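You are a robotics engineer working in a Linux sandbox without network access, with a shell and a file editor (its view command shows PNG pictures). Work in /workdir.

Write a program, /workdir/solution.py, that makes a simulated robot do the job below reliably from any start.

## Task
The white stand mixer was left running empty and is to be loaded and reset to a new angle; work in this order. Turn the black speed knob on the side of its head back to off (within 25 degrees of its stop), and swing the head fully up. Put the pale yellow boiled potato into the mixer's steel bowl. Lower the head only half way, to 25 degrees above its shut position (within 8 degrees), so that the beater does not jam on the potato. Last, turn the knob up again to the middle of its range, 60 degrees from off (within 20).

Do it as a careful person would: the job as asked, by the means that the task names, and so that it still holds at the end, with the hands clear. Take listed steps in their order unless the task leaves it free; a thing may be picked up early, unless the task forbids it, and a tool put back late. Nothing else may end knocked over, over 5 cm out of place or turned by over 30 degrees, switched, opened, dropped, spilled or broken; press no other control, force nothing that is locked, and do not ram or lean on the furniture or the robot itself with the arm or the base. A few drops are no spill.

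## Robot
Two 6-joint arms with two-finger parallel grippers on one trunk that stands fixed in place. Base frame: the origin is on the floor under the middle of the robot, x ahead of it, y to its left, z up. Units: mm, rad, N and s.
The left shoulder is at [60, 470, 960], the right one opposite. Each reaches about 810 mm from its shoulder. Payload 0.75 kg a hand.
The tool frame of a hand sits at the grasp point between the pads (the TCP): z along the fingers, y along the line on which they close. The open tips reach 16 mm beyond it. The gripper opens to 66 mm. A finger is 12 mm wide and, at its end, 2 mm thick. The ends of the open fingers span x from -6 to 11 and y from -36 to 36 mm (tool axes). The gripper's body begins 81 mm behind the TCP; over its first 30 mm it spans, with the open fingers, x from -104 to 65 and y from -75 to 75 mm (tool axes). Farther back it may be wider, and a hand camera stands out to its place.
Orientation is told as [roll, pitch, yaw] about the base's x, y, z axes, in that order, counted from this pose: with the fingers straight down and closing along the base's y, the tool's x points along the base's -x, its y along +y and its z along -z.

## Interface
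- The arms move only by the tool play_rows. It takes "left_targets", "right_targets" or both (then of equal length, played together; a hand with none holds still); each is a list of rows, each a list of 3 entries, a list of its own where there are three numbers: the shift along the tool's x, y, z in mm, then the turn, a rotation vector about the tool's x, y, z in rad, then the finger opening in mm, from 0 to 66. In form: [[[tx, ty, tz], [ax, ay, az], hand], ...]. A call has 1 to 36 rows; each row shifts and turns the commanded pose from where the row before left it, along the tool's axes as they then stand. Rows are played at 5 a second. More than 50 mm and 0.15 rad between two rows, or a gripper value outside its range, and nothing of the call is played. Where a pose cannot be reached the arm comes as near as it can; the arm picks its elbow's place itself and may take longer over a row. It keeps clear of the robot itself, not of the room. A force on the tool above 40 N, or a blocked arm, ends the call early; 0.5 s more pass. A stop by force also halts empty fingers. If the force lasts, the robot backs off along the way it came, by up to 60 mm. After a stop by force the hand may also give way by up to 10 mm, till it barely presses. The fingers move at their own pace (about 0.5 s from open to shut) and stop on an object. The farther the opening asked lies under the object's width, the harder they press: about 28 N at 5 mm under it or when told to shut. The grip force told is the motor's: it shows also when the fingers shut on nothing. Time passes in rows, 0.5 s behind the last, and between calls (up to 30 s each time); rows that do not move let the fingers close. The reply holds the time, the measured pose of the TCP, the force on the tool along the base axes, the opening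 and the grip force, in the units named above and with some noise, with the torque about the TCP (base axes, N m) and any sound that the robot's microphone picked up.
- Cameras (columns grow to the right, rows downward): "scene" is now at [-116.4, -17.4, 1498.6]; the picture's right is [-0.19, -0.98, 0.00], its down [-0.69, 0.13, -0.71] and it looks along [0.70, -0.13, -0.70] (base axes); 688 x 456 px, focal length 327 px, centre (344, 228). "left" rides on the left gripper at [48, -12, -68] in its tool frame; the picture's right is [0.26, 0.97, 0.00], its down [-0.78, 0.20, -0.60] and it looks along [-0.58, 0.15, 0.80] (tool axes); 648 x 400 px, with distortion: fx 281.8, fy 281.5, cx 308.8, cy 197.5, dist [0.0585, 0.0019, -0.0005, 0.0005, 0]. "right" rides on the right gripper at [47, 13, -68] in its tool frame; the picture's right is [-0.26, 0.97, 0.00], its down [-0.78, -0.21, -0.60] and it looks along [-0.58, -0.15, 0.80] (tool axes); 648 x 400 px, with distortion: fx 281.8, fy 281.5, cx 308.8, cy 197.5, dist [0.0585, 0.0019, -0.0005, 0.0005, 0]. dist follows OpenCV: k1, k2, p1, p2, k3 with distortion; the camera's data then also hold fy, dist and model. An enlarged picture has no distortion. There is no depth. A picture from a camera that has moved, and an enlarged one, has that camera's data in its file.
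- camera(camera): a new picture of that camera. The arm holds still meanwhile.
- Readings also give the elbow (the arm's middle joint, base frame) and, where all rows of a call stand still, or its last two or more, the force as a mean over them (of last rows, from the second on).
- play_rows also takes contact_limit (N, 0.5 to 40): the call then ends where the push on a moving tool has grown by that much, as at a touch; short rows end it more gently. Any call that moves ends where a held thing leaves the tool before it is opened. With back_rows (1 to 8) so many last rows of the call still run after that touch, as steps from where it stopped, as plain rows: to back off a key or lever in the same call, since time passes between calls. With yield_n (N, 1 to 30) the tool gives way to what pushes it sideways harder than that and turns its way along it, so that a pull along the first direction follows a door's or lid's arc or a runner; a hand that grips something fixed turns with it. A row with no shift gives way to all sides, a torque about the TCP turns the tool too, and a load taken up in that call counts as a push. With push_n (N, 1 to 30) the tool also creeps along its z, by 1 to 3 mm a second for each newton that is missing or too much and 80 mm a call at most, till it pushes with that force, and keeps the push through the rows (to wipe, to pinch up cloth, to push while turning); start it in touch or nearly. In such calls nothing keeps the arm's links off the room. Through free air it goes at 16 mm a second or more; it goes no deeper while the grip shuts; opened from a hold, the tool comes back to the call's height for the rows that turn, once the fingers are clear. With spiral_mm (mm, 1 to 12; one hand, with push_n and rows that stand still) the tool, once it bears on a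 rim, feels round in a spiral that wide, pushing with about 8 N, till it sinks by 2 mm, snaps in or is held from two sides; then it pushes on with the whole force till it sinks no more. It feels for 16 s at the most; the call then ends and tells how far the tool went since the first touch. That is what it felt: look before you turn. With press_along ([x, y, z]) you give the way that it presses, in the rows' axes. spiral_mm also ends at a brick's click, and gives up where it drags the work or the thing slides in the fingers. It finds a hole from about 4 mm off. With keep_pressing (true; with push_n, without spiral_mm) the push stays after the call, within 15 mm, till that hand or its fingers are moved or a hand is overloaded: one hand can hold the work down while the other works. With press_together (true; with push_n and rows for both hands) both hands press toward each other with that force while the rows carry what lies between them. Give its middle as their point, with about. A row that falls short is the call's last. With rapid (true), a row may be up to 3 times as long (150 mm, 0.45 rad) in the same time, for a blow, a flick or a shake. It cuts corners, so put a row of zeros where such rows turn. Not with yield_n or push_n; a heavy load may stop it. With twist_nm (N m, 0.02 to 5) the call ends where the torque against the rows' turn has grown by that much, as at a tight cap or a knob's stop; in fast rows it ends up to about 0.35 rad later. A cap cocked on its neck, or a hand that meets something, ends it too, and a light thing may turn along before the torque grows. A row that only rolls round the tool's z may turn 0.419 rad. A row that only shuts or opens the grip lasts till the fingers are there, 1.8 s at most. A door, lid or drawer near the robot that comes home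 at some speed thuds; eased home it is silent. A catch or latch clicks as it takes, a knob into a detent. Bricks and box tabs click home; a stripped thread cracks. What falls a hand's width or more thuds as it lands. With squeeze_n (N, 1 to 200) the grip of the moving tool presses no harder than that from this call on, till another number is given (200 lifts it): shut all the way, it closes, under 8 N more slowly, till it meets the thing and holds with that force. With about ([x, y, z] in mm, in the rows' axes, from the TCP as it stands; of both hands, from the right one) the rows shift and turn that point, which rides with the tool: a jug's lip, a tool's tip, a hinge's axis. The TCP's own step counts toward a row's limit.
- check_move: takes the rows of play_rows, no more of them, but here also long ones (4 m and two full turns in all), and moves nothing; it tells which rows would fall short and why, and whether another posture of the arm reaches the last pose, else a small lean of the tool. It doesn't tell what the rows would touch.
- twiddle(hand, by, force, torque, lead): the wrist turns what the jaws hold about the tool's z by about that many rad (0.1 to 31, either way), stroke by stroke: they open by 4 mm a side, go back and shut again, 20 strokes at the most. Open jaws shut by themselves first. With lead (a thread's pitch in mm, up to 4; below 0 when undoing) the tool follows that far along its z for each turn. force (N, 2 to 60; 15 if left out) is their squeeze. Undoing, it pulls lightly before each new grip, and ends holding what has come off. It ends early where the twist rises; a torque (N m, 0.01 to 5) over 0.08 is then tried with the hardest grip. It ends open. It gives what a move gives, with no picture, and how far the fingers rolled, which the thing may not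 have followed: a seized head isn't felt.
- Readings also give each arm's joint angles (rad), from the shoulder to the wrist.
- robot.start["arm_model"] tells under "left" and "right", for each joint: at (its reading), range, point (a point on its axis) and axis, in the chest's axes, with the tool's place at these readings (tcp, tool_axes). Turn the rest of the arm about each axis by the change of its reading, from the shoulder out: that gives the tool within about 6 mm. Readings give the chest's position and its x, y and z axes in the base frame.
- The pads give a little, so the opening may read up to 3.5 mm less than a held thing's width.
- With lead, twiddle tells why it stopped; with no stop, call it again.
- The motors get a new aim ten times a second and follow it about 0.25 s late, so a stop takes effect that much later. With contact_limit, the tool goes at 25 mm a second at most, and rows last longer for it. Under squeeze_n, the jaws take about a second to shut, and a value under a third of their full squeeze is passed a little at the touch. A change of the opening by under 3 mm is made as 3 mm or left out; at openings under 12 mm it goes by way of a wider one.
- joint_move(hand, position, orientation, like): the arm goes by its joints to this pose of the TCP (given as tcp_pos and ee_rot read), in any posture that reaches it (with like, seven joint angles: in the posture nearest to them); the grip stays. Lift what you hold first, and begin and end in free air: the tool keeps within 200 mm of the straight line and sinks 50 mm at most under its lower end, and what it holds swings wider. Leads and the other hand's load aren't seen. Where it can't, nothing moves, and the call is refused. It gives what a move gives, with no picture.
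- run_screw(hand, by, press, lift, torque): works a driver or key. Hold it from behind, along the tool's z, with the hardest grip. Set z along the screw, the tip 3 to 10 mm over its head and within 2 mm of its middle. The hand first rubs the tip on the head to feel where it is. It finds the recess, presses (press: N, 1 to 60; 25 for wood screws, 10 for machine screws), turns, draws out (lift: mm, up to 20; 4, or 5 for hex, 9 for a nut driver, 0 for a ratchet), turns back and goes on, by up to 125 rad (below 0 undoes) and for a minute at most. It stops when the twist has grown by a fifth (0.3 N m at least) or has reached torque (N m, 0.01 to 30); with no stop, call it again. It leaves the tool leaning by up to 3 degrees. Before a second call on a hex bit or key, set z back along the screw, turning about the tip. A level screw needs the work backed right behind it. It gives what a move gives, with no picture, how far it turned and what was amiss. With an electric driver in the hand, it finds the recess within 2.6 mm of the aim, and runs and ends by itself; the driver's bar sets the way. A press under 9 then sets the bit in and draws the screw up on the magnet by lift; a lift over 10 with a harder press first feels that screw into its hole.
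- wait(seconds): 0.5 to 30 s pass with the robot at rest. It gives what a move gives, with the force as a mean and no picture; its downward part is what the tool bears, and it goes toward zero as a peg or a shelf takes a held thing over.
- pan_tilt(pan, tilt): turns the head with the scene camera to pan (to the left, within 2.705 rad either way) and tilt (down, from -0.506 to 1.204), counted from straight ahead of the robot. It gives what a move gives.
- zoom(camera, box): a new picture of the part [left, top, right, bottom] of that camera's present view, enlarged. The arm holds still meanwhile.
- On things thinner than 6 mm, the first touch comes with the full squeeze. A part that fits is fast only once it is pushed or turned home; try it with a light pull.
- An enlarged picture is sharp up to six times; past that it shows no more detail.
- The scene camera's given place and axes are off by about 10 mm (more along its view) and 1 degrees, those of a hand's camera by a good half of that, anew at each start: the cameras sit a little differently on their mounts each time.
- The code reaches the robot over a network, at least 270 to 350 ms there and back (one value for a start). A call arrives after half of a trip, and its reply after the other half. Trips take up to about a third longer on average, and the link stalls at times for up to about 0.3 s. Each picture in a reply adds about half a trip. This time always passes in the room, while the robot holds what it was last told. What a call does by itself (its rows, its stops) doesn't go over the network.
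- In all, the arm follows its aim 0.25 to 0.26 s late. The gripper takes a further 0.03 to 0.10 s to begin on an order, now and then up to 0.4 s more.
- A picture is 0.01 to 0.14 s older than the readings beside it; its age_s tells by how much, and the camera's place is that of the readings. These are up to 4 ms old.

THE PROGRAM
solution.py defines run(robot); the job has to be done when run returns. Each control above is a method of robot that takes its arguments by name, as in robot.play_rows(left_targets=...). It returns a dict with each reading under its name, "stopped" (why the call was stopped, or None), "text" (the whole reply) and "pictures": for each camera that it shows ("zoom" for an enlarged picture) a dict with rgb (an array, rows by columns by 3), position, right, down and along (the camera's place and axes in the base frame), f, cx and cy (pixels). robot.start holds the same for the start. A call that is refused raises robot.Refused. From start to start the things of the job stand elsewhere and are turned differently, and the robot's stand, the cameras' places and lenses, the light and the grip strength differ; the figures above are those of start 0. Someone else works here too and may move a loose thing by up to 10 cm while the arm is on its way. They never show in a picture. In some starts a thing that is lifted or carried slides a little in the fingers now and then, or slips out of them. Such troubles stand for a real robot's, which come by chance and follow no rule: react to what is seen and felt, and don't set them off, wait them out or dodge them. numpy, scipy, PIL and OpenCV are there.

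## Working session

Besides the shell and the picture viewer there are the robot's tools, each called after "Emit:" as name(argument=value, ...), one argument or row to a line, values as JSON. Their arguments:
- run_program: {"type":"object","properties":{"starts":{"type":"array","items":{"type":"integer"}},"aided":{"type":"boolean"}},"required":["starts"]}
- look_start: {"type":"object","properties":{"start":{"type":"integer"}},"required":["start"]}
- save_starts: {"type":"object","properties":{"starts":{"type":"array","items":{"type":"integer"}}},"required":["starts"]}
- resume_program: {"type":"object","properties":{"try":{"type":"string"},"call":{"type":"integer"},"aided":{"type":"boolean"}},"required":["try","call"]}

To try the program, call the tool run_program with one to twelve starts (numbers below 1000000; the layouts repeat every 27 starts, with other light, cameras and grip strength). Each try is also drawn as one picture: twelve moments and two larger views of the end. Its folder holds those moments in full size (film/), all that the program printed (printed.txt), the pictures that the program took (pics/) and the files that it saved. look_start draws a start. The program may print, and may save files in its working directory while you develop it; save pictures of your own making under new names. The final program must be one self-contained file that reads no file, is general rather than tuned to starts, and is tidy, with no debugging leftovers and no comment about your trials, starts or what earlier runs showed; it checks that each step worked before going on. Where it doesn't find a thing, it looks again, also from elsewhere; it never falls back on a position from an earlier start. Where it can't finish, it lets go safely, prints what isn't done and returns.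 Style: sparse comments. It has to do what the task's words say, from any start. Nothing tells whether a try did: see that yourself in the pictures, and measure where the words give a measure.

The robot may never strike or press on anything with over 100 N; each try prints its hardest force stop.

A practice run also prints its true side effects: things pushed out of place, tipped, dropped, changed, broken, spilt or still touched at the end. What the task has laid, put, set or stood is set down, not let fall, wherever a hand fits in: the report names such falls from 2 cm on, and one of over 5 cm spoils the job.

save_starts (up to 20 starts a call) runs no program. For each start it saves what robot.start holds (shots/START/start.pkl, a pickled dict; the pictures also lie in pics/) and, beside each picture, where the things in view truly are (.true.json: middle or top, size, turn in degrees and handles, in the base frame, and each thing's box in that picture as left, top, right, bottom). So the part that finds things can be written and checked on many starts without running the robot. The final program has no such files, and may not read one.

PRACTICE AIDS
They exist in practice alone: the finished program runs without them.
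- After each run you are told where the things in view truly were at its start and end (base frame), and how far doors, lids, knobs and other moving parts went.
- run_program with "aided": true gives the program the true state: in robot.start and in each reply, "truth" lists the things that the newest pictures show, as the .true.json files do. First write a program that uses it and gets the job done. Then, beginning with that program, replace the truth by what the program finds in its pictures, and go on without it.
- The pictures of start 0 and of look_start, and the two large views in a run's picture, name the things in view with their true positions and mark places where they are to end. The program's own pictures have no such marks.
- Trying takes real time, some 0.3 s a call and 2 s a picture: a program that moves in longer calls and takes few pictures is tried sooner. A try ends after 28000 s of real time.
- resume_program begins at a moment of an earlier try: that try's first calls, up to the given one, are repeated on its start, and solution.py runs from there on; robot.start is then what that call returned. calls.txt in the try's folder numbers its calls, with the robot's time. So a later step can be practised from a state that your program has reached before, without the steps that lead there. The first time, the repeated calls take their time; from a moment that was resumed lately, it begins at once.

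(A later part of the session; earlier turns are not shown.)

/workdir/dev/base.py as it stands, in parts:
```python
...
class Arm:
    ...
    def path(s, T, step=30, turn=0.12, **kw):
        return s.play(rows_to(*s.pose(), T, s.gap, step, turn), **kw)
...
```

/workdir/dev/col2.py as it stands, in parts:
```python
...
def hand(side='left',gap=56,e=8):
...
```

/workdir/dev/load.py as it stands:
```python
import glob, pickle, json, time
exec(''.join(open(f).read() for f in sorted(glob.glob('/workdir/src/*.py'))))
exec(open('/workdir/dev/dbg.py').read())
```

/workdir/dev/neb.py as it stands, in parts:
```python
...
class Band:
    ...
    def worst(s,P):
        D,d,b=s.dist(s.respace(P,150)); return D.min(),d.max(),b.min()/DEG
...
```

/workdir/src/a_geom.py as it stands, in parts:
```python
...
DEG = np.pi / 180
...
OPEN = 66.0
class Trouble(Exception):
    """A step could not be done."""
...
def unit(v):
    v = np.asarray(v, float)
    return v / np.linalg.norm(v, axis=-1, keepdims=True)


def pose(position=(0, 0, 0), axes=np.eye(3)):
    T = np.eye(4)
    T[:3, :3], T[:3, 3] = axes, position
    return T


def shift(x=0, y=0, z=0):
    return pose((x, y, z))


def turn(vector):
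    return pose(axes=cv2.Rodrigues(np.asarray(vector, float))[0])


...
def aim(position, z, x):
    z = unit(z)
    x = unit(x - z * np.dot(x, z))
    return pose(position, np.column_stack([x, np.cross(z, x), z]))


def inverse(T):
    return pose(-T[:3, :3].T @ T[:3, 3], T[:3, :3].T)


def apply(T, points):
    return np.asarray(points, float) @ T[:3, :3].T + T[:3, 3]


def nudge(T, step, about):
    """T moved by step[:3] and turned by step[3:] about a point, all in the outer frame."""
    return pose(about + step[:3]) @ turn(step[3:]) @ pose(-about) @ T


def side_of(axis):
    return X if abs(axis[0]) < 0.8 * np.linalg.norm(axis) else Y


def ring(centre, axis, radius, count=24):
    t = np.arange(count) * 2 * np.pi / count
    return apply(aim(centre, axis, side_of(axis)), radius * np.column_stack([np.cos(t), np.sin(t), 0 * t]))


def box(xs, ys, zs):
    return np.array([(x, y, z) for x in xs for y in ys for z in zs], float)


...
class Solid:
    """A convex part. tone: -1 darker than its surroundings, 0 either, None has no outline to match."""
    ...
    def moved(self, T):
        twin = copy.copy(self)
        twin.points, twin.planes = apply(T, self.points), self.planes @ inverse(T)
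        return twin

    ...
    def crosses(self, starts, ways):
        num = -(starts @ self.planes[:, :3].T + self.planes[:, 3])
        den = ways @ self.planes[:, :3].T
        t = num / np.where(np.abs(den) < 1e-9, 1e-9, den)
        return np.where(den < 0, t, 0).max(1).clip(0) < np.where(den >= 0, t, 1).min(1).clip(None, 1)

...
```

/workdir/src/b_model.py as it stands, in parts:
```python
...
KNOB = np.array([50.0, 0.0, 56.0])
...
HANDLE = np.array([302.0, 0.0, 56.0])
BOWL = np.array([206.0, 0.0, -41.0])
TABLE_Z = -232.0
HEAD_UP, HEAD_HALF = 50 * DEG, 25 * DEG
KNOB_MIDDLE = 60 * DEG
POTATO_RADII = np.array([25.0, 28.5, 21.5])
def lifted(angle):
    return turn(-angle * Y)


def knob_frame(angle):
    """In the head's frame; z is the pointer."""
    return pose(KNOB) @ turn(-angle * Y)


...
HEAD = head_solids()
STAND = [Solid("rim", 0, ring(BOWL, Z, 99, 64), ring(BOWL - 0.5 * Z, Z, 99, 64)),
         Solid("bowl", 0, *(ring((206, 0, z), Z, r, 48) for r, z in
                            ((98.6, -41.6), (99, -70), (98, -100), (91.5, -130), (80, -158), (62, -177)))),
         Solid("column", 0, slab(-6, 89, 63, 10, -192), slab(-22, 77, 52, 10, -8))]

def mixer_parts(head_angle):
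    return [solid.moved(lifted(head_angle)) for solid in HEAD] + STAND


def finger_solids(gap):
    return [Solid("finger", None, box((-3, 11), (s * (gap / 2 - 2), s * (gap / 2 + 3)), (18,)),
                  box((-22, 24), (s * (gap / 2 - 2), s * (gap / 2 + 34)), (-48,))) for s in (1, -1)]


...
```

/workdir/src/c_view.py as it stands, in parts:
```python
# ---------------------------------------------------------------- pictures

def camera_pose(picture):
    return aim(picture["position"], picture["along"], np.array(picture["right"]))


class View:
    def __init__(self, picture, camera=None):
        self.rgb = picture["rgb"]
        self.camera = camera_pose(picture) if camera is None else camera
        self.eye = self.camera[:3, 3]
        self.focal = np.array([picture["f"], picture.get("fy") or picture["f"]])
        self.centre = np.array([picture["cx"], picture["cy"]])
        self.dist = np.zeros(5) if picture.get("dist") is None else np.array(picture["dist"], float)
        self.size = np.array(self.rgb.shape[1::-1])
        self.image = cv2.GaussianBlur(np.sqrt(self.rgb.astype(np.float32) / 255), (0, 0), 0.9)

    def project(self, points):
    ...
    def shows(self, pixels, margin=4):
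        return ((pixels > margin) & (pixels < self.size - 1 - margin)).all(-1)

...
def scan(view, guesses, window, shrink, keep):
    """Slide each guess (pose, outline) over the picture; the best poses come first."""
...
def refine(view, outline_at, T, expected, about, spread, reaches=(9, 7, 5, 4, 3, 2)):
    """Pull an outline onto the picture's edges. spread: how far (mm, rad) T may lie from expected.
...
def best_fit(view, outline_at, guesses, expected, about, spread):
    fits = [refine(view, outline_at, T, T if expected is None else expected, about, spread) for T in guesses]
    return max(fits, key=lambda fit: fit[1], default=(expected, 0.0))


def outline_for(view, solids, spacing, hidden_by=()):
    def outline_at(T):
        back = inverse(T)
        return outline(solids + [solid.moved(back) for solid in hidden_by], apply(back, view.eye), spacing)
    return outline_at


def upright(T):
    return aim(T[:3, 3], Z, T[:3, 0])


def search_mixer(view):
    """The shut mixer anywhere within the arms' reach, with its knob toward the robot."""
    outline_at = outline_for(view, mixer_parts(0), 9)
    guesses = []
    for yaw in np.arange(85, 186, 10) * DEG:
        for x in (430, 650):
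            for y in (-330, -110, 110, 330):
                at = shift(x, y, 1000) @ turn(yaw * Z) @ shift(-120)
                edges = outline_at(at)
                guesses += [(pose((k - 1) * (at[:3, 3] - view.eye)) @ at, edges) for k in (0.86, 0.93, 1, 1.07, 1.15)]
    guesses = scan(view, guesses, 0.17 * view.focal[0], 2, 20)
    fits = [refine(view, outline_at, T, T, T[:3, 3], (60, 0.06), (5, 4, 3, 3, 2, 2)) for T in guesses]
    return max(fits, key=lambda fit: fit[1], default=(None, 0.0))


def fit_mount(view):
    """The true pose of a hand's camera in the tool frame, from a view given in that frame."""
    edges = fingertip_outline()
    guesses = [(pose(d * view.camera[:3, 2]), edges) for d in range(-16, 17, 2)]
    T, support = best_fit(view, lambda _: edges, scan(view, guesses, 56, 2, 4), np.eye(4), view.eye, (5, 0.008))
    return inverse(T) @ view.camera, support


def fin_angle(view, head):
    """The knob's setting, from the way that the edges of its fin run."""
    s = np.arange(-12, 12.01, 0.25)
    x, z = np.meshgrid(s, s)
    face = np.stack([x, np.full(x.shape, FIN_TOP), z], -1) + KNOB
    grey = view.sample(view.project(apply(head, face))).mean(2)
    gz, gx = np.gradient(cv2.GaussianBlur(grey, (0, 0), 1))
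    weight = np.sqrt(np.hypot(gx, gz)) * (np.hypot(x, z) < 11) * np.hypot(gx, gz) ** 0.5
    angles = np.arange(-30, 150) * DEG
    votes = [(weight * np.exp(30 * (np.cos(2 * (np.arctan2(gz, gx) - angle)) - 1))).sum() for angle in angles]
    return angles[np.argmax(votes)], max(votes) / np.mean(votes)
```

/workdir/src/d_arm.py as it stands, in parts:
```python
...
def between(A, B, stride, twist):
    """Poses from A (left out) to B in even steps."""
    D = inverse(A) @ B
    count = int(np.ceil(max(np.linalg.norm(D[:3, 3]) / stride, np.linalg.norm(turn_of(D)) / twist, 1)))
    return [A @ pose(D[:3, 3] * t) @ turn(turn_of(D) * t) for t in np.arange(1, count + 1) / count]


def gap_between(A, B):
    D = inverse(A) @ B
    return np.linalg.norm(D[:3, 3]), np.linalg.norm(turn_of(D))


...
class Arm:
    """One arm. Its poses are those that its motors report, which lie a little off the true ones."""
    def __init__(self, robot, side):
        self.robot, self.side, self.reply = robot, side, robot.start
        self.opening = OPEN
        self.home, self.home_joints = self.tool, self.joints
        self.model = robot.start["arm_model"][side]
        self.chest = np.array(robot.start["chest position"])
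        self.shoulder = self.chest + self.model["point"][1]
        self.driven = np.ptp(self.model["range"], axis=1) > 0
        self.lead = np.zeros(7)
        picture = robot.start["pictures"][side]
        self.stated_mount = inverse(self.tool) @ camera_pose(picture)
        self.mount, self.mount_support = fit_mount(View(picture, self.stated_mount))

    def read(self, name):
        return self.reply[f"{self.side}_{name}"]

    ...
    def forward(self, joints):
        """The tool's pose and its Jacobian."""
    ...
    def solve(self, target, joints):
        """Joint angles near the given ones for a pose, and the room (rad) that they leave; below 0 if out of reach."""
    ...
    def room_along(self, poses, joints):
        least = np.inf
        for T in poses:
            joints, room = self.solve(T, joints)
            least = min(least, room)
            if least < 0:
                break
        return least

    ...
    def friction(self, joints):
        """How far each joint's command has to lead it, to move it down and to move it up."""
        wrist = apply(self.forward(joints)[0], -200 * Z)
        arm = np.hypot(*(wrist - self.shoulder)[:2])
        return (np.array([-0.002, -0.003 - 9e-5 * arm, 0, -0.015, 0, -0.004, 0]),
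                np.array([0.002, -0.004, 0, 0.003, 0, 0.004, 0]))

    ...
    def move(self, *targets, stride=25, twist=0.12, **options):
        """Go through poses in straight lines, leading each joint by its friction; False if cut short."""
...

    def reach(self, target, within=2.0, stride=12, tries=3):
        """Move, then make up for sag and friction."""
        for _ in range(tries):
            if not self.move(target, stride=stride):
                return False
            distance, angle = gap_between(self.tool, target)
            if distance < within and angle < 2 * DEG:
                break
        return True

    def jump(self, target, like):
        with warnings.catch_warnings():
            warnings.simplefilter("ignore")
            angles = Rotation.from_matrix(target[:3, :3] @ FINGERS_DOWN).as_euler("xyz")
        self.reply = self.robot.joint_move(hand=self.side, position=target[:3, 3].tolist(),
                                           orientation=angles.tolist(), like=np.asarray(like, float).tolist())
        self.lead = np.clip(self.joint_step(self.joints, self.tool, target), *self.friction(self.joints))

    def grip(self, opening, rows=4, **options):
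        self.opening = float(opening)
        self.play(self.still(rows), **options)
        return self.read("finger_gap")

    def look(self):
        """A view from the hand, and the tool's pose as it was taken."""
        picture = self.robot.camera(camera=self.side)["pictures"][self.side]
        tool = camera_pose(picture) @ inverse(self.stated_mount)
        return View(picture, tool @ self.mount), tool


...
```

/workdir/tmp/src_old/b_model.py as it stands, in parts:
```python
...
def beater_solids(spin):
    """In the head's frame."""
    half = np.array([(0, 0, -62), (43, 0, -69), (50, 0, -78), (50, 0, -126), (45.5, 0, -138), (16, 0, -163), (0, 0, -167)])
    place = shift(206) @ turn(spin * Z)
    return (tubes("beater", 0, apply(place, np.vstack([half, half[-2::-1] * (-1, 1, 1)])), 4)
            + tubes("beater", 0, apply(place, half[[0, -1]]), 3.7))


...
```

```bash
cd /workdir && cat > src/c_wpotato.py <<'E'
def yellow_blobs(view):
    """The bulging parts of the outlines (pixels) of pale yellow patches."""
    red, green, blue = np.moveaxis(np.log(view.image ** 2 + 0.015), 2, 0)
    warm, yellow = red - green, 2 * green - red - blue
    yellow = yellow - np.median(yellow[np.abs(red - blue) < 0.6])
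    mask = (yellow > 0.15) & (warm > -0.12) & (warm < 0.3) & (green > np.log(0.13))
    mask = cv2.morphologyEx(mask.astype(np.uint8), cv2.MORPH_OPEN, np.ones((5, 5), np.uint8))
    for contour in cv2.findContours(mask, cv2.RETR_EXTERNAL, cv2.CHAIN_APPROX_NONE)[0]:
        hull, rim = cv2.convexHull(contour), contour[::1 + len(contour) // 200, 0].astype(float)
        depth = np.array([cv2.pointPolygonTest(hull, tuple(pixel), True) for pixel in rim])
        yield rim[(depth < 1.5 + len(contour) / 300) & view.shows(rim, 1)]


def fit_potato(view, rays, height, doubt):
    """The pose of a lying potato with this outline, and the share of its outline that is seen."""
    axis = np.linalg.lstsq(rays, np.ones(len(rays)), rcond=None)[0]
    way, spread = unit(axis), np.arccos(min(1 / np.linalg.norm(axis), 0.99999))
    slack = 0.025 + 0.6 / view.focal[0] / spread

    def miss(x):
        squash = turn(x[3] * Z)[:3, :3] / POTATO_RADII
        return (np.linalg.norm(np.cross((x[:3] - view.eye) @ squash, unit(rays @ squash)), axis=1) - 1) / slack

    def cost(x):
        return np.r_[np.arctan(miss(x)) * np.sqrt(8 / len(rays)), (x[2] - height) / doubt]

    start = view.eye + way * POTATO_RADII.mean() / np.sin(spread)
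    x = min((least_squares(cost, np.r_[start, yaw], x_scale=(5, 5, 5, 1), max_nfev=40) for yaw in (0, 1, 2)),
            key=lambda fit: fit.cost).x
    around = rays[np.abs(miss(x)) < 1.5] @ aim(view.eye, x[:3] - view.eye, side_of(way))[:3, :2]
    sectors = np.histogram(np.arctan2(*around.T), 20, (-np.pi, np.pi))[0]
    return pose(x[:3]) @ turn(x[3] * Z), float(np.mean(sectors > 0))


def find_potato(view, near, within, doubt, least=0.6):
    """The potato's pose if it lies within that far of a point and at about its height, else None."""
    found = []
    for rim in yellow_blobs(view):
        if len(rim) < 24:
            continue
        rays = view.rays(rim)
        for screen in view.screens:
            rays = rays[~screen.crosses(view.eye + 0 * rays, 300 * rays)]
        if len(rays) < 24 or np.linalg.norm(np.cross(near - view.eye, unit(rays.mean(0)))) > within + 20:
            continue
        T, share = fit_potato(view, rays, near[2], doubt)
        if share >= least and abs(T[2, 3] - near[2]) < 3 * doubt and np.linalg.norm(T[:3, 3] - near) < within:
            found.append((share, T))
    return max(found, key=lambda item: item[0], default=(0, None))[1]


E
python3 - <<'E'
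s=open('/workdir/src/c_view.py').read()
s=s.replace('''    def __init__(self, picture, camera=None):
        self.rgb = picture["rgb"]
''','''    """A picture with its camera. screens are solids known to stand in the way."""

    def __init__(self, picture, camera=None, screens=()):
        self.rgb, self.screens = picture["rgb"], screens
''')
s=s.replace('''def outline_for(view, solids, spacing, hidden_by=()):''','''def outline_for(view, solids, spacing):''').replace("for solid in hidden_by]","for solid in view.screens]")
s=s.replace('''    weight = np.sqrt(np.hypot(gx, gz)) * (np.hypot(x, z) < 11) * np.hypot(gx, gz) ** 0.5
''','''    weight = np.hypot(gx, gz) * (np.hypot(x, z) < 11)
''')
s=s.replace('''def search_mixer''','''def locate(view, solids, expected, about, doubt):
    """Where the solids lie, if their point `about` is within doubt (mm) of where expected; with the support."""
    outline_at = outline_for(view, solids, 3)
    edges, centre = outline_at(expected), apply(expected, about)
    sight = unit(centre - view.eye)
    guesses = [(nudge(expected, np.r_[d * sight, roll * sight], centre), edges)
               for d in np.linspace(-doubt, doubt, 11) for roll in np.linspace(-doubt, doubt, 5) * 0.13 * DEG]
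    window = min(doubt * view.focal[0] / np.linalg.norm(centre - view.eye), 110)
    return best_fit(view, outline_at, scan(view, guesses, window, 3, 6), expected, centre, (doubt, 0.06))


def search_mixer''')
open('/workdir/src/c_view.py','w').write(s)

s=open('/workdir/src/b_model.py').read()
s=s.replace('''def finger_solids''','''def potato_solid(margin):
    return Solid("potato", None, *(ring(z * Z, Z, np.sqrt(1 - z * z), 16) * (POTATO_RADII.max() + margin)
                                   for z in np.linspace(-0.98, 0.98, 9)))


def finger_solids''').rstrip('\n')+'\n\n\n'
open('/workdir/src/b_model.py','w').write(s)

s=open('/workdir/src/d_arm.py').read()
i=s.index('    def look(self):')
s=s[:i]+'''    def holds_potato(self):
        return self.opening == 0 and 34 < self.read("finger_gap") < 61

    def look(self):
        picture = self.robot.camera(camera=self.side)["pictures"][self.side]
        tool = camera_pose(picture) @ inverse(self.stated_mount)
        screens = finger_solids(self.read("finger_gap"))
        if self.holds_potato():
            screens.append(potato_solid(5).moved(pose(HOLD)))
        return View(picture, tool @ self.mount, [screen.moved(tool) for screen in screens])

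    def go_home(self):
        if gap_between(self.tool, self.home)[0] > 30:
            self.jump(self.home, self.home_joints)

    def withdraw(self, distance):
        """Back off along the fingers, then go home."""
        self.move(self.tool @ shift(z=-distance), stride=15)
        self.go_home()


'''
s=s.replace('''        least = np.inf
        for T in poses:
''','''        least = np.inf
        for T in poses[:1] + [T for A, B in zip(poses, poses[1:]) for T in between(A, B, 50, 0.2)]:
''')
s=s.replace('''        """Move, then make up for sag and friction."""
        for _ in range(tries):
            if not self.move(target, stride=stride):
                return False
            distance, angle = gap_between(self.tool, target)
            if distance < within and angle < 2 * DEG:
                break
        return True
''','''        """Move, and make up for what is left by sag and friction."""
        for _ in range(tries):
            done = self.move(target, stride=stride)
            distance, angle = gap_between(self.tool, target)
            if not done or distance < within and angle < 2 * DEG:
                break
        if distance > within + 6 or angle > 6 * DEG:
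            raise Trouble(f"the {self.side} hand stopped {distance:.0f} mm short")
''').replace("within=2.0","within=2.5")
s=s.replace('''    def jump(self, target, like):
''','''    def jump(self, target, like):
        like = self.solve(target, np.array(like, float))[0]
''').replace("like=np.asarray(like, float).tolist())","like=like.tolist())")
open('/workdir/src/d_arm.py','w').write(s)
E
cat > src/e_job.py <<'E'
# ---------------------------------------------------------------- grips

def knob_grip(setting, back=0):
    return knob_frame(setting) @ aim((0, 90 + back, 0), -Y, -Z)


def handle_grip(back=0):
    return shift(300, 22, 56) @ lifted(-10 * DEG) @ aim((0, 0, 0), (-0.47, -0.88, 0), X) @ shift(z=-back)


def holding(x, y, z, bearing, tilt, roll):
    """A hand with the potato at x, y, z. Its wrist lies toward bearing and tilt from straight above (degrees)."""
    return (shift(x, y, z) @ turn(bearing * DEG * Z) @ turn(tilt * DEG * Y) @ turn(roll * DEG * Z)
            @ turn(np.pi * X) @ pose(-HOLD))


MEETING = {"left": holding(400, 100, 20, -50, 30, 0), "right": holding(400, 100, 20, 130, 90, 90)}
# The hand only fits between the rim and the raised beater when it comes in flat and then screws itself down.
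INTO_BOWL = [holding(*row) for row in (
    (150, 180, 60, 110, 65, 20), (145, 90, 40, 110, 75, 25), (168, 11, 9, 109, 79, 31), (180, -30, 14, 113, 80, 32),
    (194, -40, -3, 113, 84, 34), (204, -44, -27, 117, 79, 48), (211, -45, -53, 121, 70, 56),
    (216, -50, -78, 122, 59, 60), (222, -51, -105, 120, 49, 63), (215, -46, -131, 120, 41, 52),
    (211, -36, -152, 119, 35, 36))]
HAND_CORNERS = np.vstack([box((-20, 20), (-76, 76), (-75, -100)), box((-25, 32), (-52, 52), (-48,)),
                          box((0,), (-36, 36), (16,)), box((-104, 65), (0,), (-85, -125))])
POSTURES = {"knob": (0.2, 0.1, 0, 2.2, -0.7, -0.9, 1.2), "handle": (1.2, 0.3, 0, 1.6, 1.6, -0.9, 0.4),
            "left": (-0.5, 0.2, 0, 1.7, 0, 0.8, 0), "right": (0.8, 0.1, 0, 2.0, -0.5, -0.8, 1.0),
            "bowl": (0.3, -0.2, 0, 2.2, -1.8, -0.8, 1.0)}


# ---------------------------------------------------------------- the job

class Job:
    def __init__(self, robot):
        self.robot = robot
        self.left, self.right = Arm(robot, "left"), Arm(robot, "right")
        self.mixer, self.head_angle = None, 0.0
        self.picked_at = None

    def scene_views(self):
        """The head camera's present view, then views in other directions."""
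        for direction in (None, (0, 0.7), (-0.5, 0.7), (0.5, 0.7), (-0.1, 0.45)):
            if direction:
                self.robot.pan_tilt(pan=direction[0], tilt=direction[1])
            yield View(self.robot.camera(camera="scene")["pictures"]["scene"])

    def find_mixer(self):
        for view in self.scene_views():
            found, support = search_mixer(view)
            if support > 0.72:
                self.mixer = upright(found)
                return
        raise Trouble("the mixer is not in sight")

    def measure_head(self):
        corners = apply(self.mixer, box((-110, 310), (-70, 70), (-20, 290)))
        for view in self.scene_views():
            pixels = view.project(corners)
            low, high = np.clip([pixels.min(0), pixels.max(0)], 0, view.size).astype(int).tolist()
            if min(np.subtract(high, low)) < 80:
                continue
            head, support = fit_head(View(self.robot.zoom(camera="scene", box=low + high)["pictures"]["zoom"]), self.mixer)
            if support > 0.6:
                self.head_angle = np.arcsin(head[2, 0])
                self.mixer = upright(head)
                return self.head_angle
        raise Trouble("the mixer's head is not in sight")

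    def sight(self, solids, frame, about, station, doubt):
        """Take the right hand to a station in a frame and measure that frame from there, or from beside it."""
        for aside in (0, 20, -20):
            self.right.reach(frame @ station @ shift(y=aside, z=-abs(aside)), within=8, stride=20)
            view = self.right.look()
            found, support = locate(view, solids, frame, about, doubt + abs(aside))
            if support > 0.5:
                return found, view
        raise Trouble("the hand's camera does not find the mixer")

    def set_knob(self, goal):
        arm, head = self.right, self.mixer @ lifted(self.head_angle)
        setting, about = KNOB_MIDDLE - goal, KNOB + 70 * Y
        arm.jump(head @ knob_grip(setting, 100), POSTURES["knob"])
        try:
            head, _ = self.sight(HEAD, head, about, knob_grip(setting, 100), 55)
            for _ in range(4):
                head, view = self.sight(HEAD, head, about, knob_grip(setting, 40), 15)
                setting = fin_angle(view, head)[0]
                if abs(setting - goal) < 8 * DEG:
                    return
                arm.reach(head @ knob_grip(setting), stride=8)
                if 22 < arm.grip(0, squeeze_n=200) < 37:
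                    past_stop = 3 * DEG if goal == 0 else 0
                    arm.move(arm.tool @ turn((goal - past_stop - setting) * Z), twist=0.08)
                    setting = goal
                arm.grip(OPEN)
            raise Trouble("the knob does not follow")
        finally:
            arm.grip(OPEN, rows=1)
            arm.withdraw(70)

    def set_head(self, goal):
        for _ in range(3):
            self.move_head(goal)
            if abs(self.measure_head() - goal) < 4 * DEG:
                return
        raise Trouble(f"the head stands at {self.head_angle / DEG:.0f} degrees")

    def move_head(self, goal):
        arm, head = self.right, self.mixer @ lifted(self.head_angle)
        arm.jump(head @ handle_grip(130), POSTURES["handle"])
        try:
            head, _ = self.sight(HEAD, head, HANDLE, handle_grip(130), 55)
            head, _ = self.sight(HEAD, head, HANDLE, handle_grip(55), 15)
            arm.grip(50, rows=1)
            arm.reach(head @ handle_grip(), stride=8)
            if not 6 < arm.grip(0, squeeze_n=200) < 16:
                raise Trouble("the hand missed the handle")
            self.swing(head, goal)
        finally:
            arm.grip(50)
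            arm.move(arm.tool @ shift(z=-50), stride=12)
            arm.opening = OPEN
            arm.withdraw(70)

    def swing(self, head, goal):
        """Carry the held handle round the hinge. The soft arm lags behind its orders by the load that it bears."""
        arm = self.right

        def bearing():
            x, _, z = apply(inverse(head), arm.tool[:3, 3])
            return np.arctan2(z, x)

        def advance(step):
            return arm.move(head @ lifted(step) @ inverse(head) @ arm.tool, stride=7)

        zero, reached, lag = bearing() - self.head_angle, self.head_angle, 0.0
        way = np.sign(goal - reached)
        end = goal + 6 * DEG if goal == HEAD_UP else goal
        while way * (end - reached) > 0.7 * DEG and lag < 11 * DEG:
            step = np.clip(0.5 * way * (goal - reached), 1.5 * DEG, 7 * DEG)
            if not advance(way * step):
                return
            gain = way * (bearing() - zero - reached)
            reached, lag = reached + way * gain, lag + step - gain
            if way > 0 and reached > HEAD_UP - 6 * DEG and gain < 0.4 * step and lag > 3.5 * DEG:
                break
        advance(-0.5 * way * lag)

    def table_views(self):
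        """Views of the table from the head, then from the left hand."""
        yield from self.scene_views()
        for y in (-200, -380):
            self.left.jump(self.mixer @ holding(340, y, 60, -20, 10, 0), POSTURES["left"])
            yield self.left.look()

    def search_potato(self):
        middle = apply(self.mixer, (150, -100, TABLE_Z + POTATO_RADII[2]))
        for view in self.table_views():
            potato = find_potato(view, middle, 550, 20)
            if potato is not None:
                return potato
        raise Trouble("the potato is not in sight")

    def choose_grasp(self, potato, joints):
        """Bearing, tilt and roll of a grasp that the arm has room for, clear of the mixer, across the narrow way."""
        arm, place = self.left, potato[:3, 3]
        toward = np.arctan2(*(arm.shoulder - place)[1::-1]) / DEG

        def merit(grasp):
            grip = holding(*place, *grasp)
            room = arm.room_along([grip @ shift(30, 0, -100), grip, shift(z=70) @ grip], joints)
            corners = apply(inverse(self.mixer) @ grip, HAND_CORNERS)
            clear = min(solid.distance(corners).min() for solid in STAND + [BASE])
            width = np.linalg.norm(grip[:3, 1] @ potato[:3, :3] * POTATO_RADII)
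            return (2 * min(room, 0.35) + min(clear, 35) / 50 - 0.06 * width
                    - abs(grasp[0] - toward) / 400 - abs(grasp[1] - 30) / 200)

        return max(((toward + off, tilt, 0) for off in range(-60, 61, 15) for tilt in (20, 30, 40, 50)), key=merit)

    def close_on_potato(self, arm, potato, grip_at):
        """Approach the potato, looking again at each stop, and take it gently."""
        for back in (95, 45):
            arm.reach(grip_at(potato) @ shift(0.3 * (back - 45), 0, -back), within=6)
            potato = find_potato(arm.look(), potato[:3, 3], 45, 30, least=0.45)
            if potato is None:
                raise Trouble("the potato is not where it was")
        arm.reach(grip_at(potato), stride=8)
        arm.grip(0, rows=9, squeeze_n=POTATO_SQUEEZE)
        if not arm.holds_potato():
            raise Trouble("the hand missed the potato")

    def pick_potato(self):
        arm = self.left
        try:
            potato = self.search_potato()
            overview = holding(*potato[:3, 3], np.arctan2(*(arm.shoulder - potato[:3, 3])[1::-1]) / DEG, 15, 0)
            arm.jump(overview @ shift(100, 0, -170), POSTURES["left"])
            potato = find_potato(arm.look(), potato[:3, 3], 190, 30)
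            if potato is None:
                raise Trouble("the potato is not where it was")
            grasp = self.choose_grasp(potato, arm.joints)
            self.close_on_potato(arm, potato, lambda seen: holding(*seen[:3, 3], *grasp))
            self.picked_at = arm.tool
            arm.move(shift(z=70) @ arm.tool, stride=10)
            if not arm.holds_potato():
                raise Trouble("the potato slipped out")
        except Trouble:
            arm.grip(OPEN)
            arm.withdraw(80)
            raise

    def way_to_meeting(self):
        """From above where the potato lay, round the front of the beater."""
        y = apply(inverse(self.mixer), self.picked_at[:3, 3])[1]
        return [shift(z=70) @ self.picked_at, self.mixer @ holding(400, y / 2, -60, -35, 25, 0), self.mixer @ MEETING["left"]]

    def hand_over(self, giver, taker):
        """The giver stands at the meeting place."""
        grip = self.mixer @ MEETING[taker.side]
        potato = pose(apply(giver.tool, HOLD))
        taker.jump(grip @ shift(50, 0, -150), POSTURES[taker.side])
        try:
            potato = find_potato(taker.look(), potato[:3, 3], 80, 30, least=0.45)
            if potato is None:
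                raise Trouble("the other hand does not see the potato")
            self.close_on_potato(taker, potato, lambda seen: pose(seen[:3, 3], grip[:3, :3]) @ pose(-HOLD))
        except Trouble:
            taker.grip(OPEN)
            taker.withdraw(100)
            raise
        giver.grip(OPEN)
        giver.withdraw(100)

    def put_in_bowl(self):
        arm, parts = self.right, mixer_parts(HEAD_UP)
        arm.move(self.mixer @ INTO_BOWL[0], stride=20, twist=0.08)
        mixer, _ = self.sight(parts, self.mixer, BOWL, INTO_BOWL[0], 55)
        passed, seen = INTO_BOWL[:1], False
        try:
            for station in INTO_BOWL[1:]:
                arm.move(mixer @ station, stride=8, twist=0.05)
                arm.reach(mixer @ station, within=4, stride=8) if gap_between(arm.tool, mixer @ station)[0] > 4 else None
                passed = passed + [station]
                if len(passed) < 9:
                    view = arm.look()
                    found, support = refine(view, outline_for(view, parts, 2), mixer, mixer, arm.tool[:3, 3],
                                            (4, 0.012), (16, 12, 9, 7, 5, 4, 3, 2))
                    mixer = found if support > 0.6 else mixer
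            arm.grip(arm.read("finger_gap") + 13, rows=5)
        finally:
            for station in passed[-2::-1]:
                arm.move(mixer @ station, stride=8, twist=0.05)
                if arm.opening > 0 and not seen and station[2, 3] < BOWL[2]:
                    seen = find_potato(arm.look(), apply(mixer, BOWL_FLOOR), 60, 20, least=0.3) is not None
        arm.opening = OPEN
        arm.withdraw(60)
        if not seen:
            raise Trouble("the potato is not seen in the bowl")

    def load_potato(self):
        if not self.right.holds_potato():
            if not self.left.holds_potato():
                self.pick_potato()
                self.left.move(*self.way_to_meeting()[1:], stride=20, twist=0.08)
            if not self.left.holds_potato():
                self.left.grip(OPEN)
                self.left.go_home()
                raise Trouble("the potato slipped out")
            self.hand_over(self.left, self.right)
        self.put_in_bowl()


def run(robot):
    job = Job(robot)
    steps = [("find the mixer", job.find_mixer),
             ("turn the knob off", lambda: job.set_knob(0)),
             ("swing the head up", lambda: job.set_head(HEAD_UP)),
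             ("put the potato into the bowl", job.load_potato),
             ("lower the head half way", lambda: job.set_head(HEAD_HALF)),
             ("turn the knob to its middle", lambda: job.set_knob(KNOB_MIDDLE))]
    for i, (name, step) in enumerate(steps):
        for _ in range(3):
            try:
                step()
                break
            except (Trouble, robot.Refused) as trouble:
                print(f"Could not {name}: {trouble}")
        else:
            print("Not done:", ", ".join(name for name, _ in steps[i:]))
            return
    print("Done.")
E
python3 - <<'E'
s=open('/workdir/src/c_view.py').read()
s=s.replace('''def fit_mount''','''def fit_head(view, mixer):
    """The pose of the head at whichever angle it stands, with the support."""
    outline_at, middle = outline_for(view, HEAD, 4), apply(mixer, (100, 0, 100))
    heads = [mixer @ lifted(angle) for angle in np.arange(0, 53, 2.5) * DEG]
    window = 45 * view.focal[0] / np.linalg.norm(middle - view.eye)
    return best_fit(view, outline_at, scan(view, [(T, outline_at(T)) for T in heads], window, 3, 4), None, middle, (20, 0.04))


def fit_mount''')
open('/workdir/src/c_view.py','w').write(s)
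s=open('/workdir/src/b_model.py').read()
s=s.replace("TABLE_Z =","BOWL_FLOOR = np.array([206.0, 0.0, -164.0])\nTABLE_Z =",1)
s=s.replace("21.5])\n","21.5])\nPOTATO_SQUEEZE = 5.0\nHOLD = np.array([3.0, 0.0, 6.0])\n",1)
s=s.replace("\n\n\ndef mixer_parts",'\nBASE = Solid("base", None, box((-30, 310), (-110, 110), (TABLE_Z, -192)))\n\n\ndef mixer_parts')
open('/workdir/src/b_model.py','w').write(s)
E
cat > dev/r2.py <<'E'
exec(open('/workdir/dev/load.py').read())
class Rb: pass
rb=Rb(); rb.start=pickle.load(open('shots/2/start.pkl','rb'))
J=Job(rb); R,L=J.right,J.left
PIVS=[[626,-216,992],[661,-180,992],[626,-145,992],[590,-180,992],[590,-110,992]]
HP=np.vstack([HAND_CORNERS,box((-30,30),(-30,30),(-200,))])
def jumpclear(A,q0,q1,M,a):
    S=[s for s in mixer_parts(a)]+[BASE]+[b.moved(lifted(a)) for b in beater_solids(0)]
    c=[min(s.distance(apply(inverse(M)@A.forward(q0+(q1-q0)*t)[0],HP)).min() for s in S) for t in np.linspace(0,1,30)]
    return '%.0f/%.0f'%(min(c),c[-1])
for p in PIVS:
    M=aim(p,Z,np.array([-1.,1,0])); print(p)
    def show(n,A,post,path,a):
        q,r=A.solve(path[0],np.array(POSTURES[post],float)); print('  ',n,q,'room %.2f'%A.room_along(path,q),'clear',jumpclear(A,A.home_joints,q,M,a*DEG))
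    for a,k0,k1 in ((0,60,0),(25,0,60)):
        H=M@lifted(a*DEG); show('knob',R,'knob',[H@knob_grip(k0*DEG,100),H@knob_grip(k0*DEG),H@knob_grip(k1*DEG),H@knob_grip(k1*DEG,110)],a)
    for a,b in ((0,52),(50,25)):
        show('handle',R,'handle',[M@lifted(a*DEG)@handle_grip(130)]+[M@lifted(x*DEG)@handle_grip() for x in np.linspace(a,b,8)]+[M@lifted(b*DEG)@handle_grip(120)],a)
    g=M@MEETING['right']; show('take',R,'right',[g@shift(50,0,-150),g]+[M@k for k in INTO_BOWL],50)
    show('exit',R,'bowl',[M@INTO_BOWL[0]@shift(z=-60)],50)
    g=M@MEETING['left']; show('give',L,'left',[g@shift(z=-100),g],50)
E
python3 dev/r2.py
```

```text
[626, -216, 992]
   knob [ 0.05 -0.05  0.    2.41 -0.9  -1.02  1.63] room 0.67 clear 88/99
   knob [-0.02 -0.03  0.    2.32 -1.01 -1.02  1.13] room 0.76 clear 89/99
   handle [ 1.5   0.28  0.    2.07  1.25 -1.37  0.67] room 0.46 clear -21/79
   handle [ 0.96 -0.24  0.    1.5   2.38 -0.83 -0.17] room 0.55 clear 69/78
   take [ 0.44  0.06  0.    2.46 -1.13 -1.27 -1.02] room 0.47 clear 34/91
   exit [ 0.07 -0.37  0.    2.26 -1.89 -0.99  1.11] room 0.84 clear 114/130
   give [ 0.96  0.12  0.    1.35  0.34  1.26 -0.73] room 0.93 clear 104/108
[661, -180, 992]
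   knob [ 0.17  0.06  0.    2.27 -0.8  -0.94  1.59] room 0.78 clear 92/99
   knob [ 0.1   0.07  0.    2.19 -0.91 -0.93  1.09] room 0.77 clear 93/99
   handle [ 1.42  0.38  0.    1.9   1.2  -1.29  0.63] room 0.42 clear -8/78
   handle [ 0.94 -0.08  0.    1.33  2.41 -0.82 -0.2 ] room 0.50 clear 72/78
   take [ 0.5   0.18  0.    2.29 -1.09 -1.21 -0.98] room 0.28 clear 41/91
   exit [ 0.19 -0.24  0.    2.14 -1.87 -0.87  1.14] room 0.87 clear 119/130
   give [ 0.84  0.1   0.    1.38  0.39  1.3  -0.86] room 0.90 clear 108/108
[626, -145, 992]
   knob [ 0.32 -0.01  0.    2.37 -0.62 -0.89  1.47] room 0.71 clear 89/99
   knob [ 0.23 -0.01  0.    2.3  -0.76 -0.87  0.98] room 0.73 clear 92/99
   handle [ 1.51  0.46  0.    1.76  1.28 -1.34  0.54] room 0.49 clear -16/78
   handle [ 1.09 -0.04  0.    1.29  2.28 -0.93 -0.08] room 0.62 clear 69/78
   take [ 0.66  0.15  0.    2.32 -0.94 -1.13 -1.05] room 0.30 clear 39/91
   exit [ 0.36 -0.32  0.    2.22 -1.86 -0.72  1.21] room 0.72 clear 117/130
   give [ 0.84 -0.07  0.    1.59  0.39  1.27 -0.87] room 0.93 clear 107/108
[590, -180, 992]
   knob [ 0.22 -0.14  0.    2.52 -0.72 -0.95  1.52] room 0.56 clear 84/99
   knob [ 0.12 -0.14  0.    2.44 -0.86 -0.94  1.03] room 0.64 clear 87/99
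   handle [ 1.6   0.37  0.    1.92  1.33 -1.42  0.59] room 0.41 clear -21/78
   handle [ 1.14 -0.2   0.    1.46  2.23 -0.96 -0.03] room 0.69 clear 69/78
   take [ 0.64  0.03  0.    2.5  -0.94 -1.18 -1.09] room 0.43 clear 26/91
   exit [ 0.26 -0.48  0.    2.35 -1.9  -0.82  1.22] room 0.76 clear 111/130
   give [ 0.99 -0.05  0.    1.57  0.34  1.22 -0.72] room 0.95 clear 102/108
[590, -110, 992]
   knob [ 0.5  -0.06  0.    2.43 -0.39 -0.84  1.31] room 0.64 clear 85/99
   knob [ 0.4  -0.08  0.    2.38 -0.55 -0.81  0.84] room 0.69 clear 89/99
   handle [ 1.6   0.55  0.    1.6   1.35 -1.39  0.45] room 0.45 clear -3/79
   handle [ 1.23  0.02  0.    1.21  2.19 -1.04  0.01] room 0.57 clear 66/79
   take [ 0.84  0.15  0.    2.33 -0.76 -1.06 -1.13] room 0.28 clear 34/91
   exit [ 0.56 -0.38  0.    2.27 -1.89 -0.54  1.33] room 0.54 clear 115/130
   give [ 0.86 -0.23  0.    1.76  0.39  1.26 -0.86] room 0.94 clear 103/108
```

```bash
cd /workdir && python3 - <<'E'
s=open('src/d_arm.py').read()
i=s.index('    def go_home(self):')
s=s[:i]+'''    def withdraw(self, distance):
        """Back off along the fingers, then go to the place of rest."""
        if gap_between(self.tool, self.rest)[0] > 30:
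            self.move(self.tool @ shift(z=-distance), stride=15)
            self.move(self.rest, stride=35)


'''
s=s.replace("self.home, self.home_joints = self.tool, self.joints","self.home, self.home_joints = self.tool, self.joints\n        self.rest = self.home")
i=s.index('    def reach('); j=s.index('    def jump(')
s=s[:i]+'''    def reach(self, target, within=2.5, stride=12, twist=0.12):
        """Move, and make up for what is left by sag and friction."""
        for _ in range(3):
            held = self.holds_potato()
            blocked = not self.move(target, stride=stride, twist=twist) and held == self.holds_potato()
            distance, angle = gap_between(self.tool, target)
            if blocked or distance < within and angle < 2 * DEG:
                break
        if distance > within + 6 or angle > 6 * DEG:
            raise Trouble(f"the {self.side} hand stopped {distance:.0f} mm short")

'''+s[j:]
open('src/d_arm.py','w').write(s)

s=open('src/e_job.py').read()
i=s.index('POSTURES = '); j=s.index('# ---------------------------------------------------------------- the job')
s=s[:i]+'''BESIDE_KNOB = knob_grip(30 * DEG, 130)
WRIST_BENT_UP = (0.2, 0.1, 0, 2.2, -0.7, -0.9, 1.2)


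'''+s[j:]
s=s.replace('''    def measure_head(self):''','''    def get_ready(self):
        self.right.rest = self.mixer @ BESIDE_KNOB
        self.right.jump(self.right.rest, WRIST_BENT_UP)

    def measure_head(self):''')
s=s.replace('''        arm.jump(head @ knob_grip(setting, 100), POSTURES["knob"])
''','').replace('''        arm.jump(head @ handle_grip(130), POSTURES["handle"])
''','')
s=s.replace("within=8, stride=20)","within=8, stride=25)")
s=s.replace('''self.left.jump(self.mixer @ holding(340, y, 60, -20, 10, 0), POSTURES["left"])''','''self.left.reach(self.mixer @ holding(400, y, 30, -20, 10, 0), within=15, stride=35)''')
s=s.replace('''arm.jump(overview @ shift(100, 0, -170), POSTURES["left"])''','''arm.reach(overview @ shift(100, 0, -170), within=15, stride=35)''')
s=s.replace('''        taker.jump(grip @ shift(50, 0, -150), POSTURES[taker.side])
        try:
''','''        try:
            taker.reach(grip @ shift(50, 0, -150), within=10, stride=30)
''')
i=s.index('    def put_in_bowl'); j=s.index('    def load_potato')
s=s[:i]+'''    def put_in_bowl(self):
        arm, parts, mixer = self.right, mixer_parts(HEAD_UP), self.mixer
        way_out, seen = [], False
        try:
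            mixer, _ = self.sight(parts, mixer, BOWL, INTO_BOWL[0], 55)
            for last, station in zip(INTO_BOWL, INTO_BOWL[1:]):
                way_out.insert(0, last)
                arm.reach(mixer @ station, within=4, stride=8, twist=0.05)
                if station[2, 3] > BOWL[2] - 30:
                    mixer = track(arm.look(), parts, mixer, arm.tool[:3, 3])
                elif station[2, 3] < BOWL[2] - 70 and not arm.holds_potato():
                    break
            arm.grip(max(arm.read("finger_gap") + 13, 54), rows=5)
        finally:
            for station in way_out:
                arm.move(mixer @ station, stride=8, twist=0.05)
                if arm.opening > 0 and not seen and station[2, 3] < BOWL[2]:
                    seen = find_potato(arm.look(), apply(mixer, BOWL_FLOOR), 60, 20, least=0.3) is not None
            arm.withdraw(40)
        arm.grip(OPEN, rows=1)
        if not seen:
            raise Trouble("the potato is not seen in the bowl")

'''+s[j:]
s=s.replace("self.left.go_home()","self.left.withdraw(50)")
s=s.replace('''             ("turn the knob off",''','''             ("bring the right hand up", job.get_ready),
             ("turn the knob off",''')
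open('src/e_job.py','w').write(s)
s=open('src/c_view.py').read()
s=s.replace('''def search_mixer''','''def track(view, solids, expected, about):
    """Correct a pose that is already good to a few mm."""
    found, support = refine(view, outline_for(view, solids, 2), expected, expected, about, (4, 0.012),
                            (16, 12, 9, 7, 5, 4, 3, 2))
    return found if support > 0.6 else expected


def search_mixer''')
open('src/c_view.py','w').write(s)
E
cat > dev/r2.py <<'E'
exec(open('/workdir/dev/load.py').read())
class Rb: pass
rb=Rb(); rb.start=pickle.load(open('shots/2/start.pkl','rb'))
J=Job(rb); R,L=J.right,J.left
PIVS=[[626,-216,992],[661,-180,992],[626,-145,992],[590,-180,992],[590,-110,992]]
HP=np.vstack([HAND_CORNERS,box((-30,30),(-30,30),(-200,))])
def walk(A,q,path,M,a):
    S=[s for s in mixer_parts(a)]+[BASE]+[b.moved(lifted(a)) for b in beater_solids(0)]
    low,high=np.transpose(A.model['range']); worst=(9,); cl=[]; big=0
    for k,(P,Q) in enumerate(zip(path,path[1:])):
        c=999
        for T in between(P,Q,25,0.12):
            q0=q; q,r=A.solve(T,q); big=max(big,np.abs(q-q0).max())
            if r<worst[0]: worst=(r,k,q)
            c=min(c,min(s.distance(apply(inverse(M)@T,HP)).min() for s in S))
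        cl.append(int(c))
    return 'room %.2f seg %d %s step %.2f clear %d %d'%(*worst,big,cl[0],cl[-1])
for p in PIVS:
    M=aim(p,Z,np.array([-1.,1,0])); print(p); hub=M@BESIDE_KNOB; q,r=R.solve(hub,np.array(WRIST_BENT_UP))
    S=mixer_parts(0); print('  hub',q,min(min(s.distance(apply(inverse(M)@R.forward(R.home_joints+(q-R.home_joints)*t)[0],HP)).min() for s in S) for t in np.linspace(0,1,30)))
    for a,k0,k1 in ((0,60,0),(25,0,60)):
        H=M@lifted(a*DEG); print('  knob',walk(R,q,[hub,H@knob_grip(k0*DEG,100),H@knob_grip(k0*DEG),H@knob_grip(k1*DEG),H@knob_grip(k1*DEG,110),hub],M,a*DEG))
    for a,b in ((0,52),(50,25)):
        print('  handle',walk(R,q,[hub,M@lifted(a*DEG)@handle_grip(130)]+[M@lifted(x*DEG)@handle_grip() for x in np.linspace(a,b,8)]+[M@lifted(b*DEG)@handle_grip(120),hub],M,a*DEG))
    g=M@MEETING['right']; print('  take',walk(R,q,[hub,g@shift(50,0,-150),g]+[M@k for k in INTO_BOWL+INTO_BOWL[::-1]]+[M@INTO_BOWL[0]@shift(z=-40),hub],M,50*DEG))
E
python3 dev/r2.py
```

```text
[626, -216, 992]
  hub [-0.03 -0.11  0.    2.49 -0.98 -1.08  1.13] 114.0574056278378
  knob room 0.62 seg 4 [-0.03 -0.11  0.    2.49 -0.98 -1.08  1.13] step 0.12 clear 98 112
  knob room 0.62 seg 4 [-0.03 -0.11  0.    2.49 -0.98 -1.08  1.13] step 0.13 clear 98 110
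  handle room 0.12 seg 10 [ 0.61 -0.43  0.    2.16  1.08 -0.12  0.43] step 0.96 clear 57 91
  handle room 0.15 seg 0 [ 0.61 -0.45  0.    2.22  0.69 -0.15  0.75] step 0.79 clear 74 80
  take room 0.35 seg 0 [ 0.22  0.11  0.    2.54 -0.96 -1.48 -0.29] step 0.24 clear 90 114
[661, -180, 992]
  hub [ 0.11 -0.    0.    2.36 -0.85 -0.99  1.08] 118.7601226032719
  knob room 0.75 seg 4 [ 0.11 -0.    0.    2.36 -0.85 -0.99  1.08] step 0.12 clear 98 112
  knob room 0.75 seg 4 [ 0.11 -0.    0.    2.36 -0.85 -0.99  1.08] step 0.13 clear 98 110
  handle room 0.17 seg 10 [ 0.64 -0.26  0.    2.02  1.03 -0.17  0.48] step 0.68 clear 57 91
  handle room 0.20 seg 0 [ 0.64 -0.28  0.    2.08  0.74 -0.2   0.71] step 0.62 clear 74 80
  take room 0.28 seg 12 [ 0.67  0.94  0.    0.89 -2.68 -0.84  1.67] step 0.24 clear 90 114
[626, -145, 992]
  hub [ 0.27 -0.09  0.    2.46 -0.67 -0.92  0.97] 115.77000743388632
  knob room 0.65 seg 4 [ 0.27 -0.08  0.    2.46 -0.67 -0.92  0.97] step 0.12 clear 98 112
  knob room 0.65 seg 4 [ 0.27 -0.08  0.    2.46 -0.67 -0.92  0.97] step 0.13 clear 98 110
  handle room 0.30 seg 10 [ 0.78 -0.28  0.    2.11  0.97 -0.3   0.46] step 0.40 clear 57 91
  handle room 0.33 seg 0 [ 0.77 -0.3   0.    2.17  0.78 -0.33  0.58] step 0.38 clear 74 80
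  take room 0.30 seg 12 [ 0.76  0.93  0.    0.93 -2.72 -0.79  1.76] step 0.28 clear 90 114
[590, -180, 992]
  hub [ 0.14 -0.22  0.    2.6  -0.8  -0.99  1.04] 110.45396345648851
  knob room 0.51 seg 4 [ 0.14 -0.22  0.    2.6  -0.8  -0.99  1.04] step 0.12 clear 98 112
  knob room 0.51 seg 4 [ 0.14 -0.22  0.    2.6  -0.8  -0.99  1.04] step 0.13 clear 98 110
  handle room 0.28 seg 10 [ 0.71 -0.46  0.    2.32  0.6  -0.28  0.71] step 0.46 clear 57 91
  handle room 0.31 seg 0 [ 0.77 -0.48  0.    2.31  0.86 -0.31  0.49] step 0.46 clear 74 80
  take room 0.40 seg 0 [ 0.42  0.06  0.    2.62 -0.77 -1.43 -0.37] step 0.29 clear 90 114
[590, -110, 992]
  hub [ 0.46 -0.15  0.    2.53 -0.43 -0.86  0.82] 110.77394753923886
  knob room 0.58 seg 4 [ 0.46 -0.15  0.    2.53 -0.43 -0.86  0.82] step 0.12 clear 98 112
  knob room 0.58 seg 4 [ 0.46 -0.15  0.    2.53 -0.43 -0.86  0.82] step 0.14 clear 98 110
  handle room 0.45 seg 0 [ 1.6   0.55  0.    1.6   1.35 -1.39  0.45] step 0.27 clear 57 91
  handle room 0.47 seg 0 [ 0.91 -0.29  0.    2.24  0.82 -0.47  0.45] step 0.28 clear 74 80
  take room 0.28 seg 12 [ 0.85  0.93  0.    0.92 -2.78 -0.76  1.87] step 0.37 clear 90 114
```

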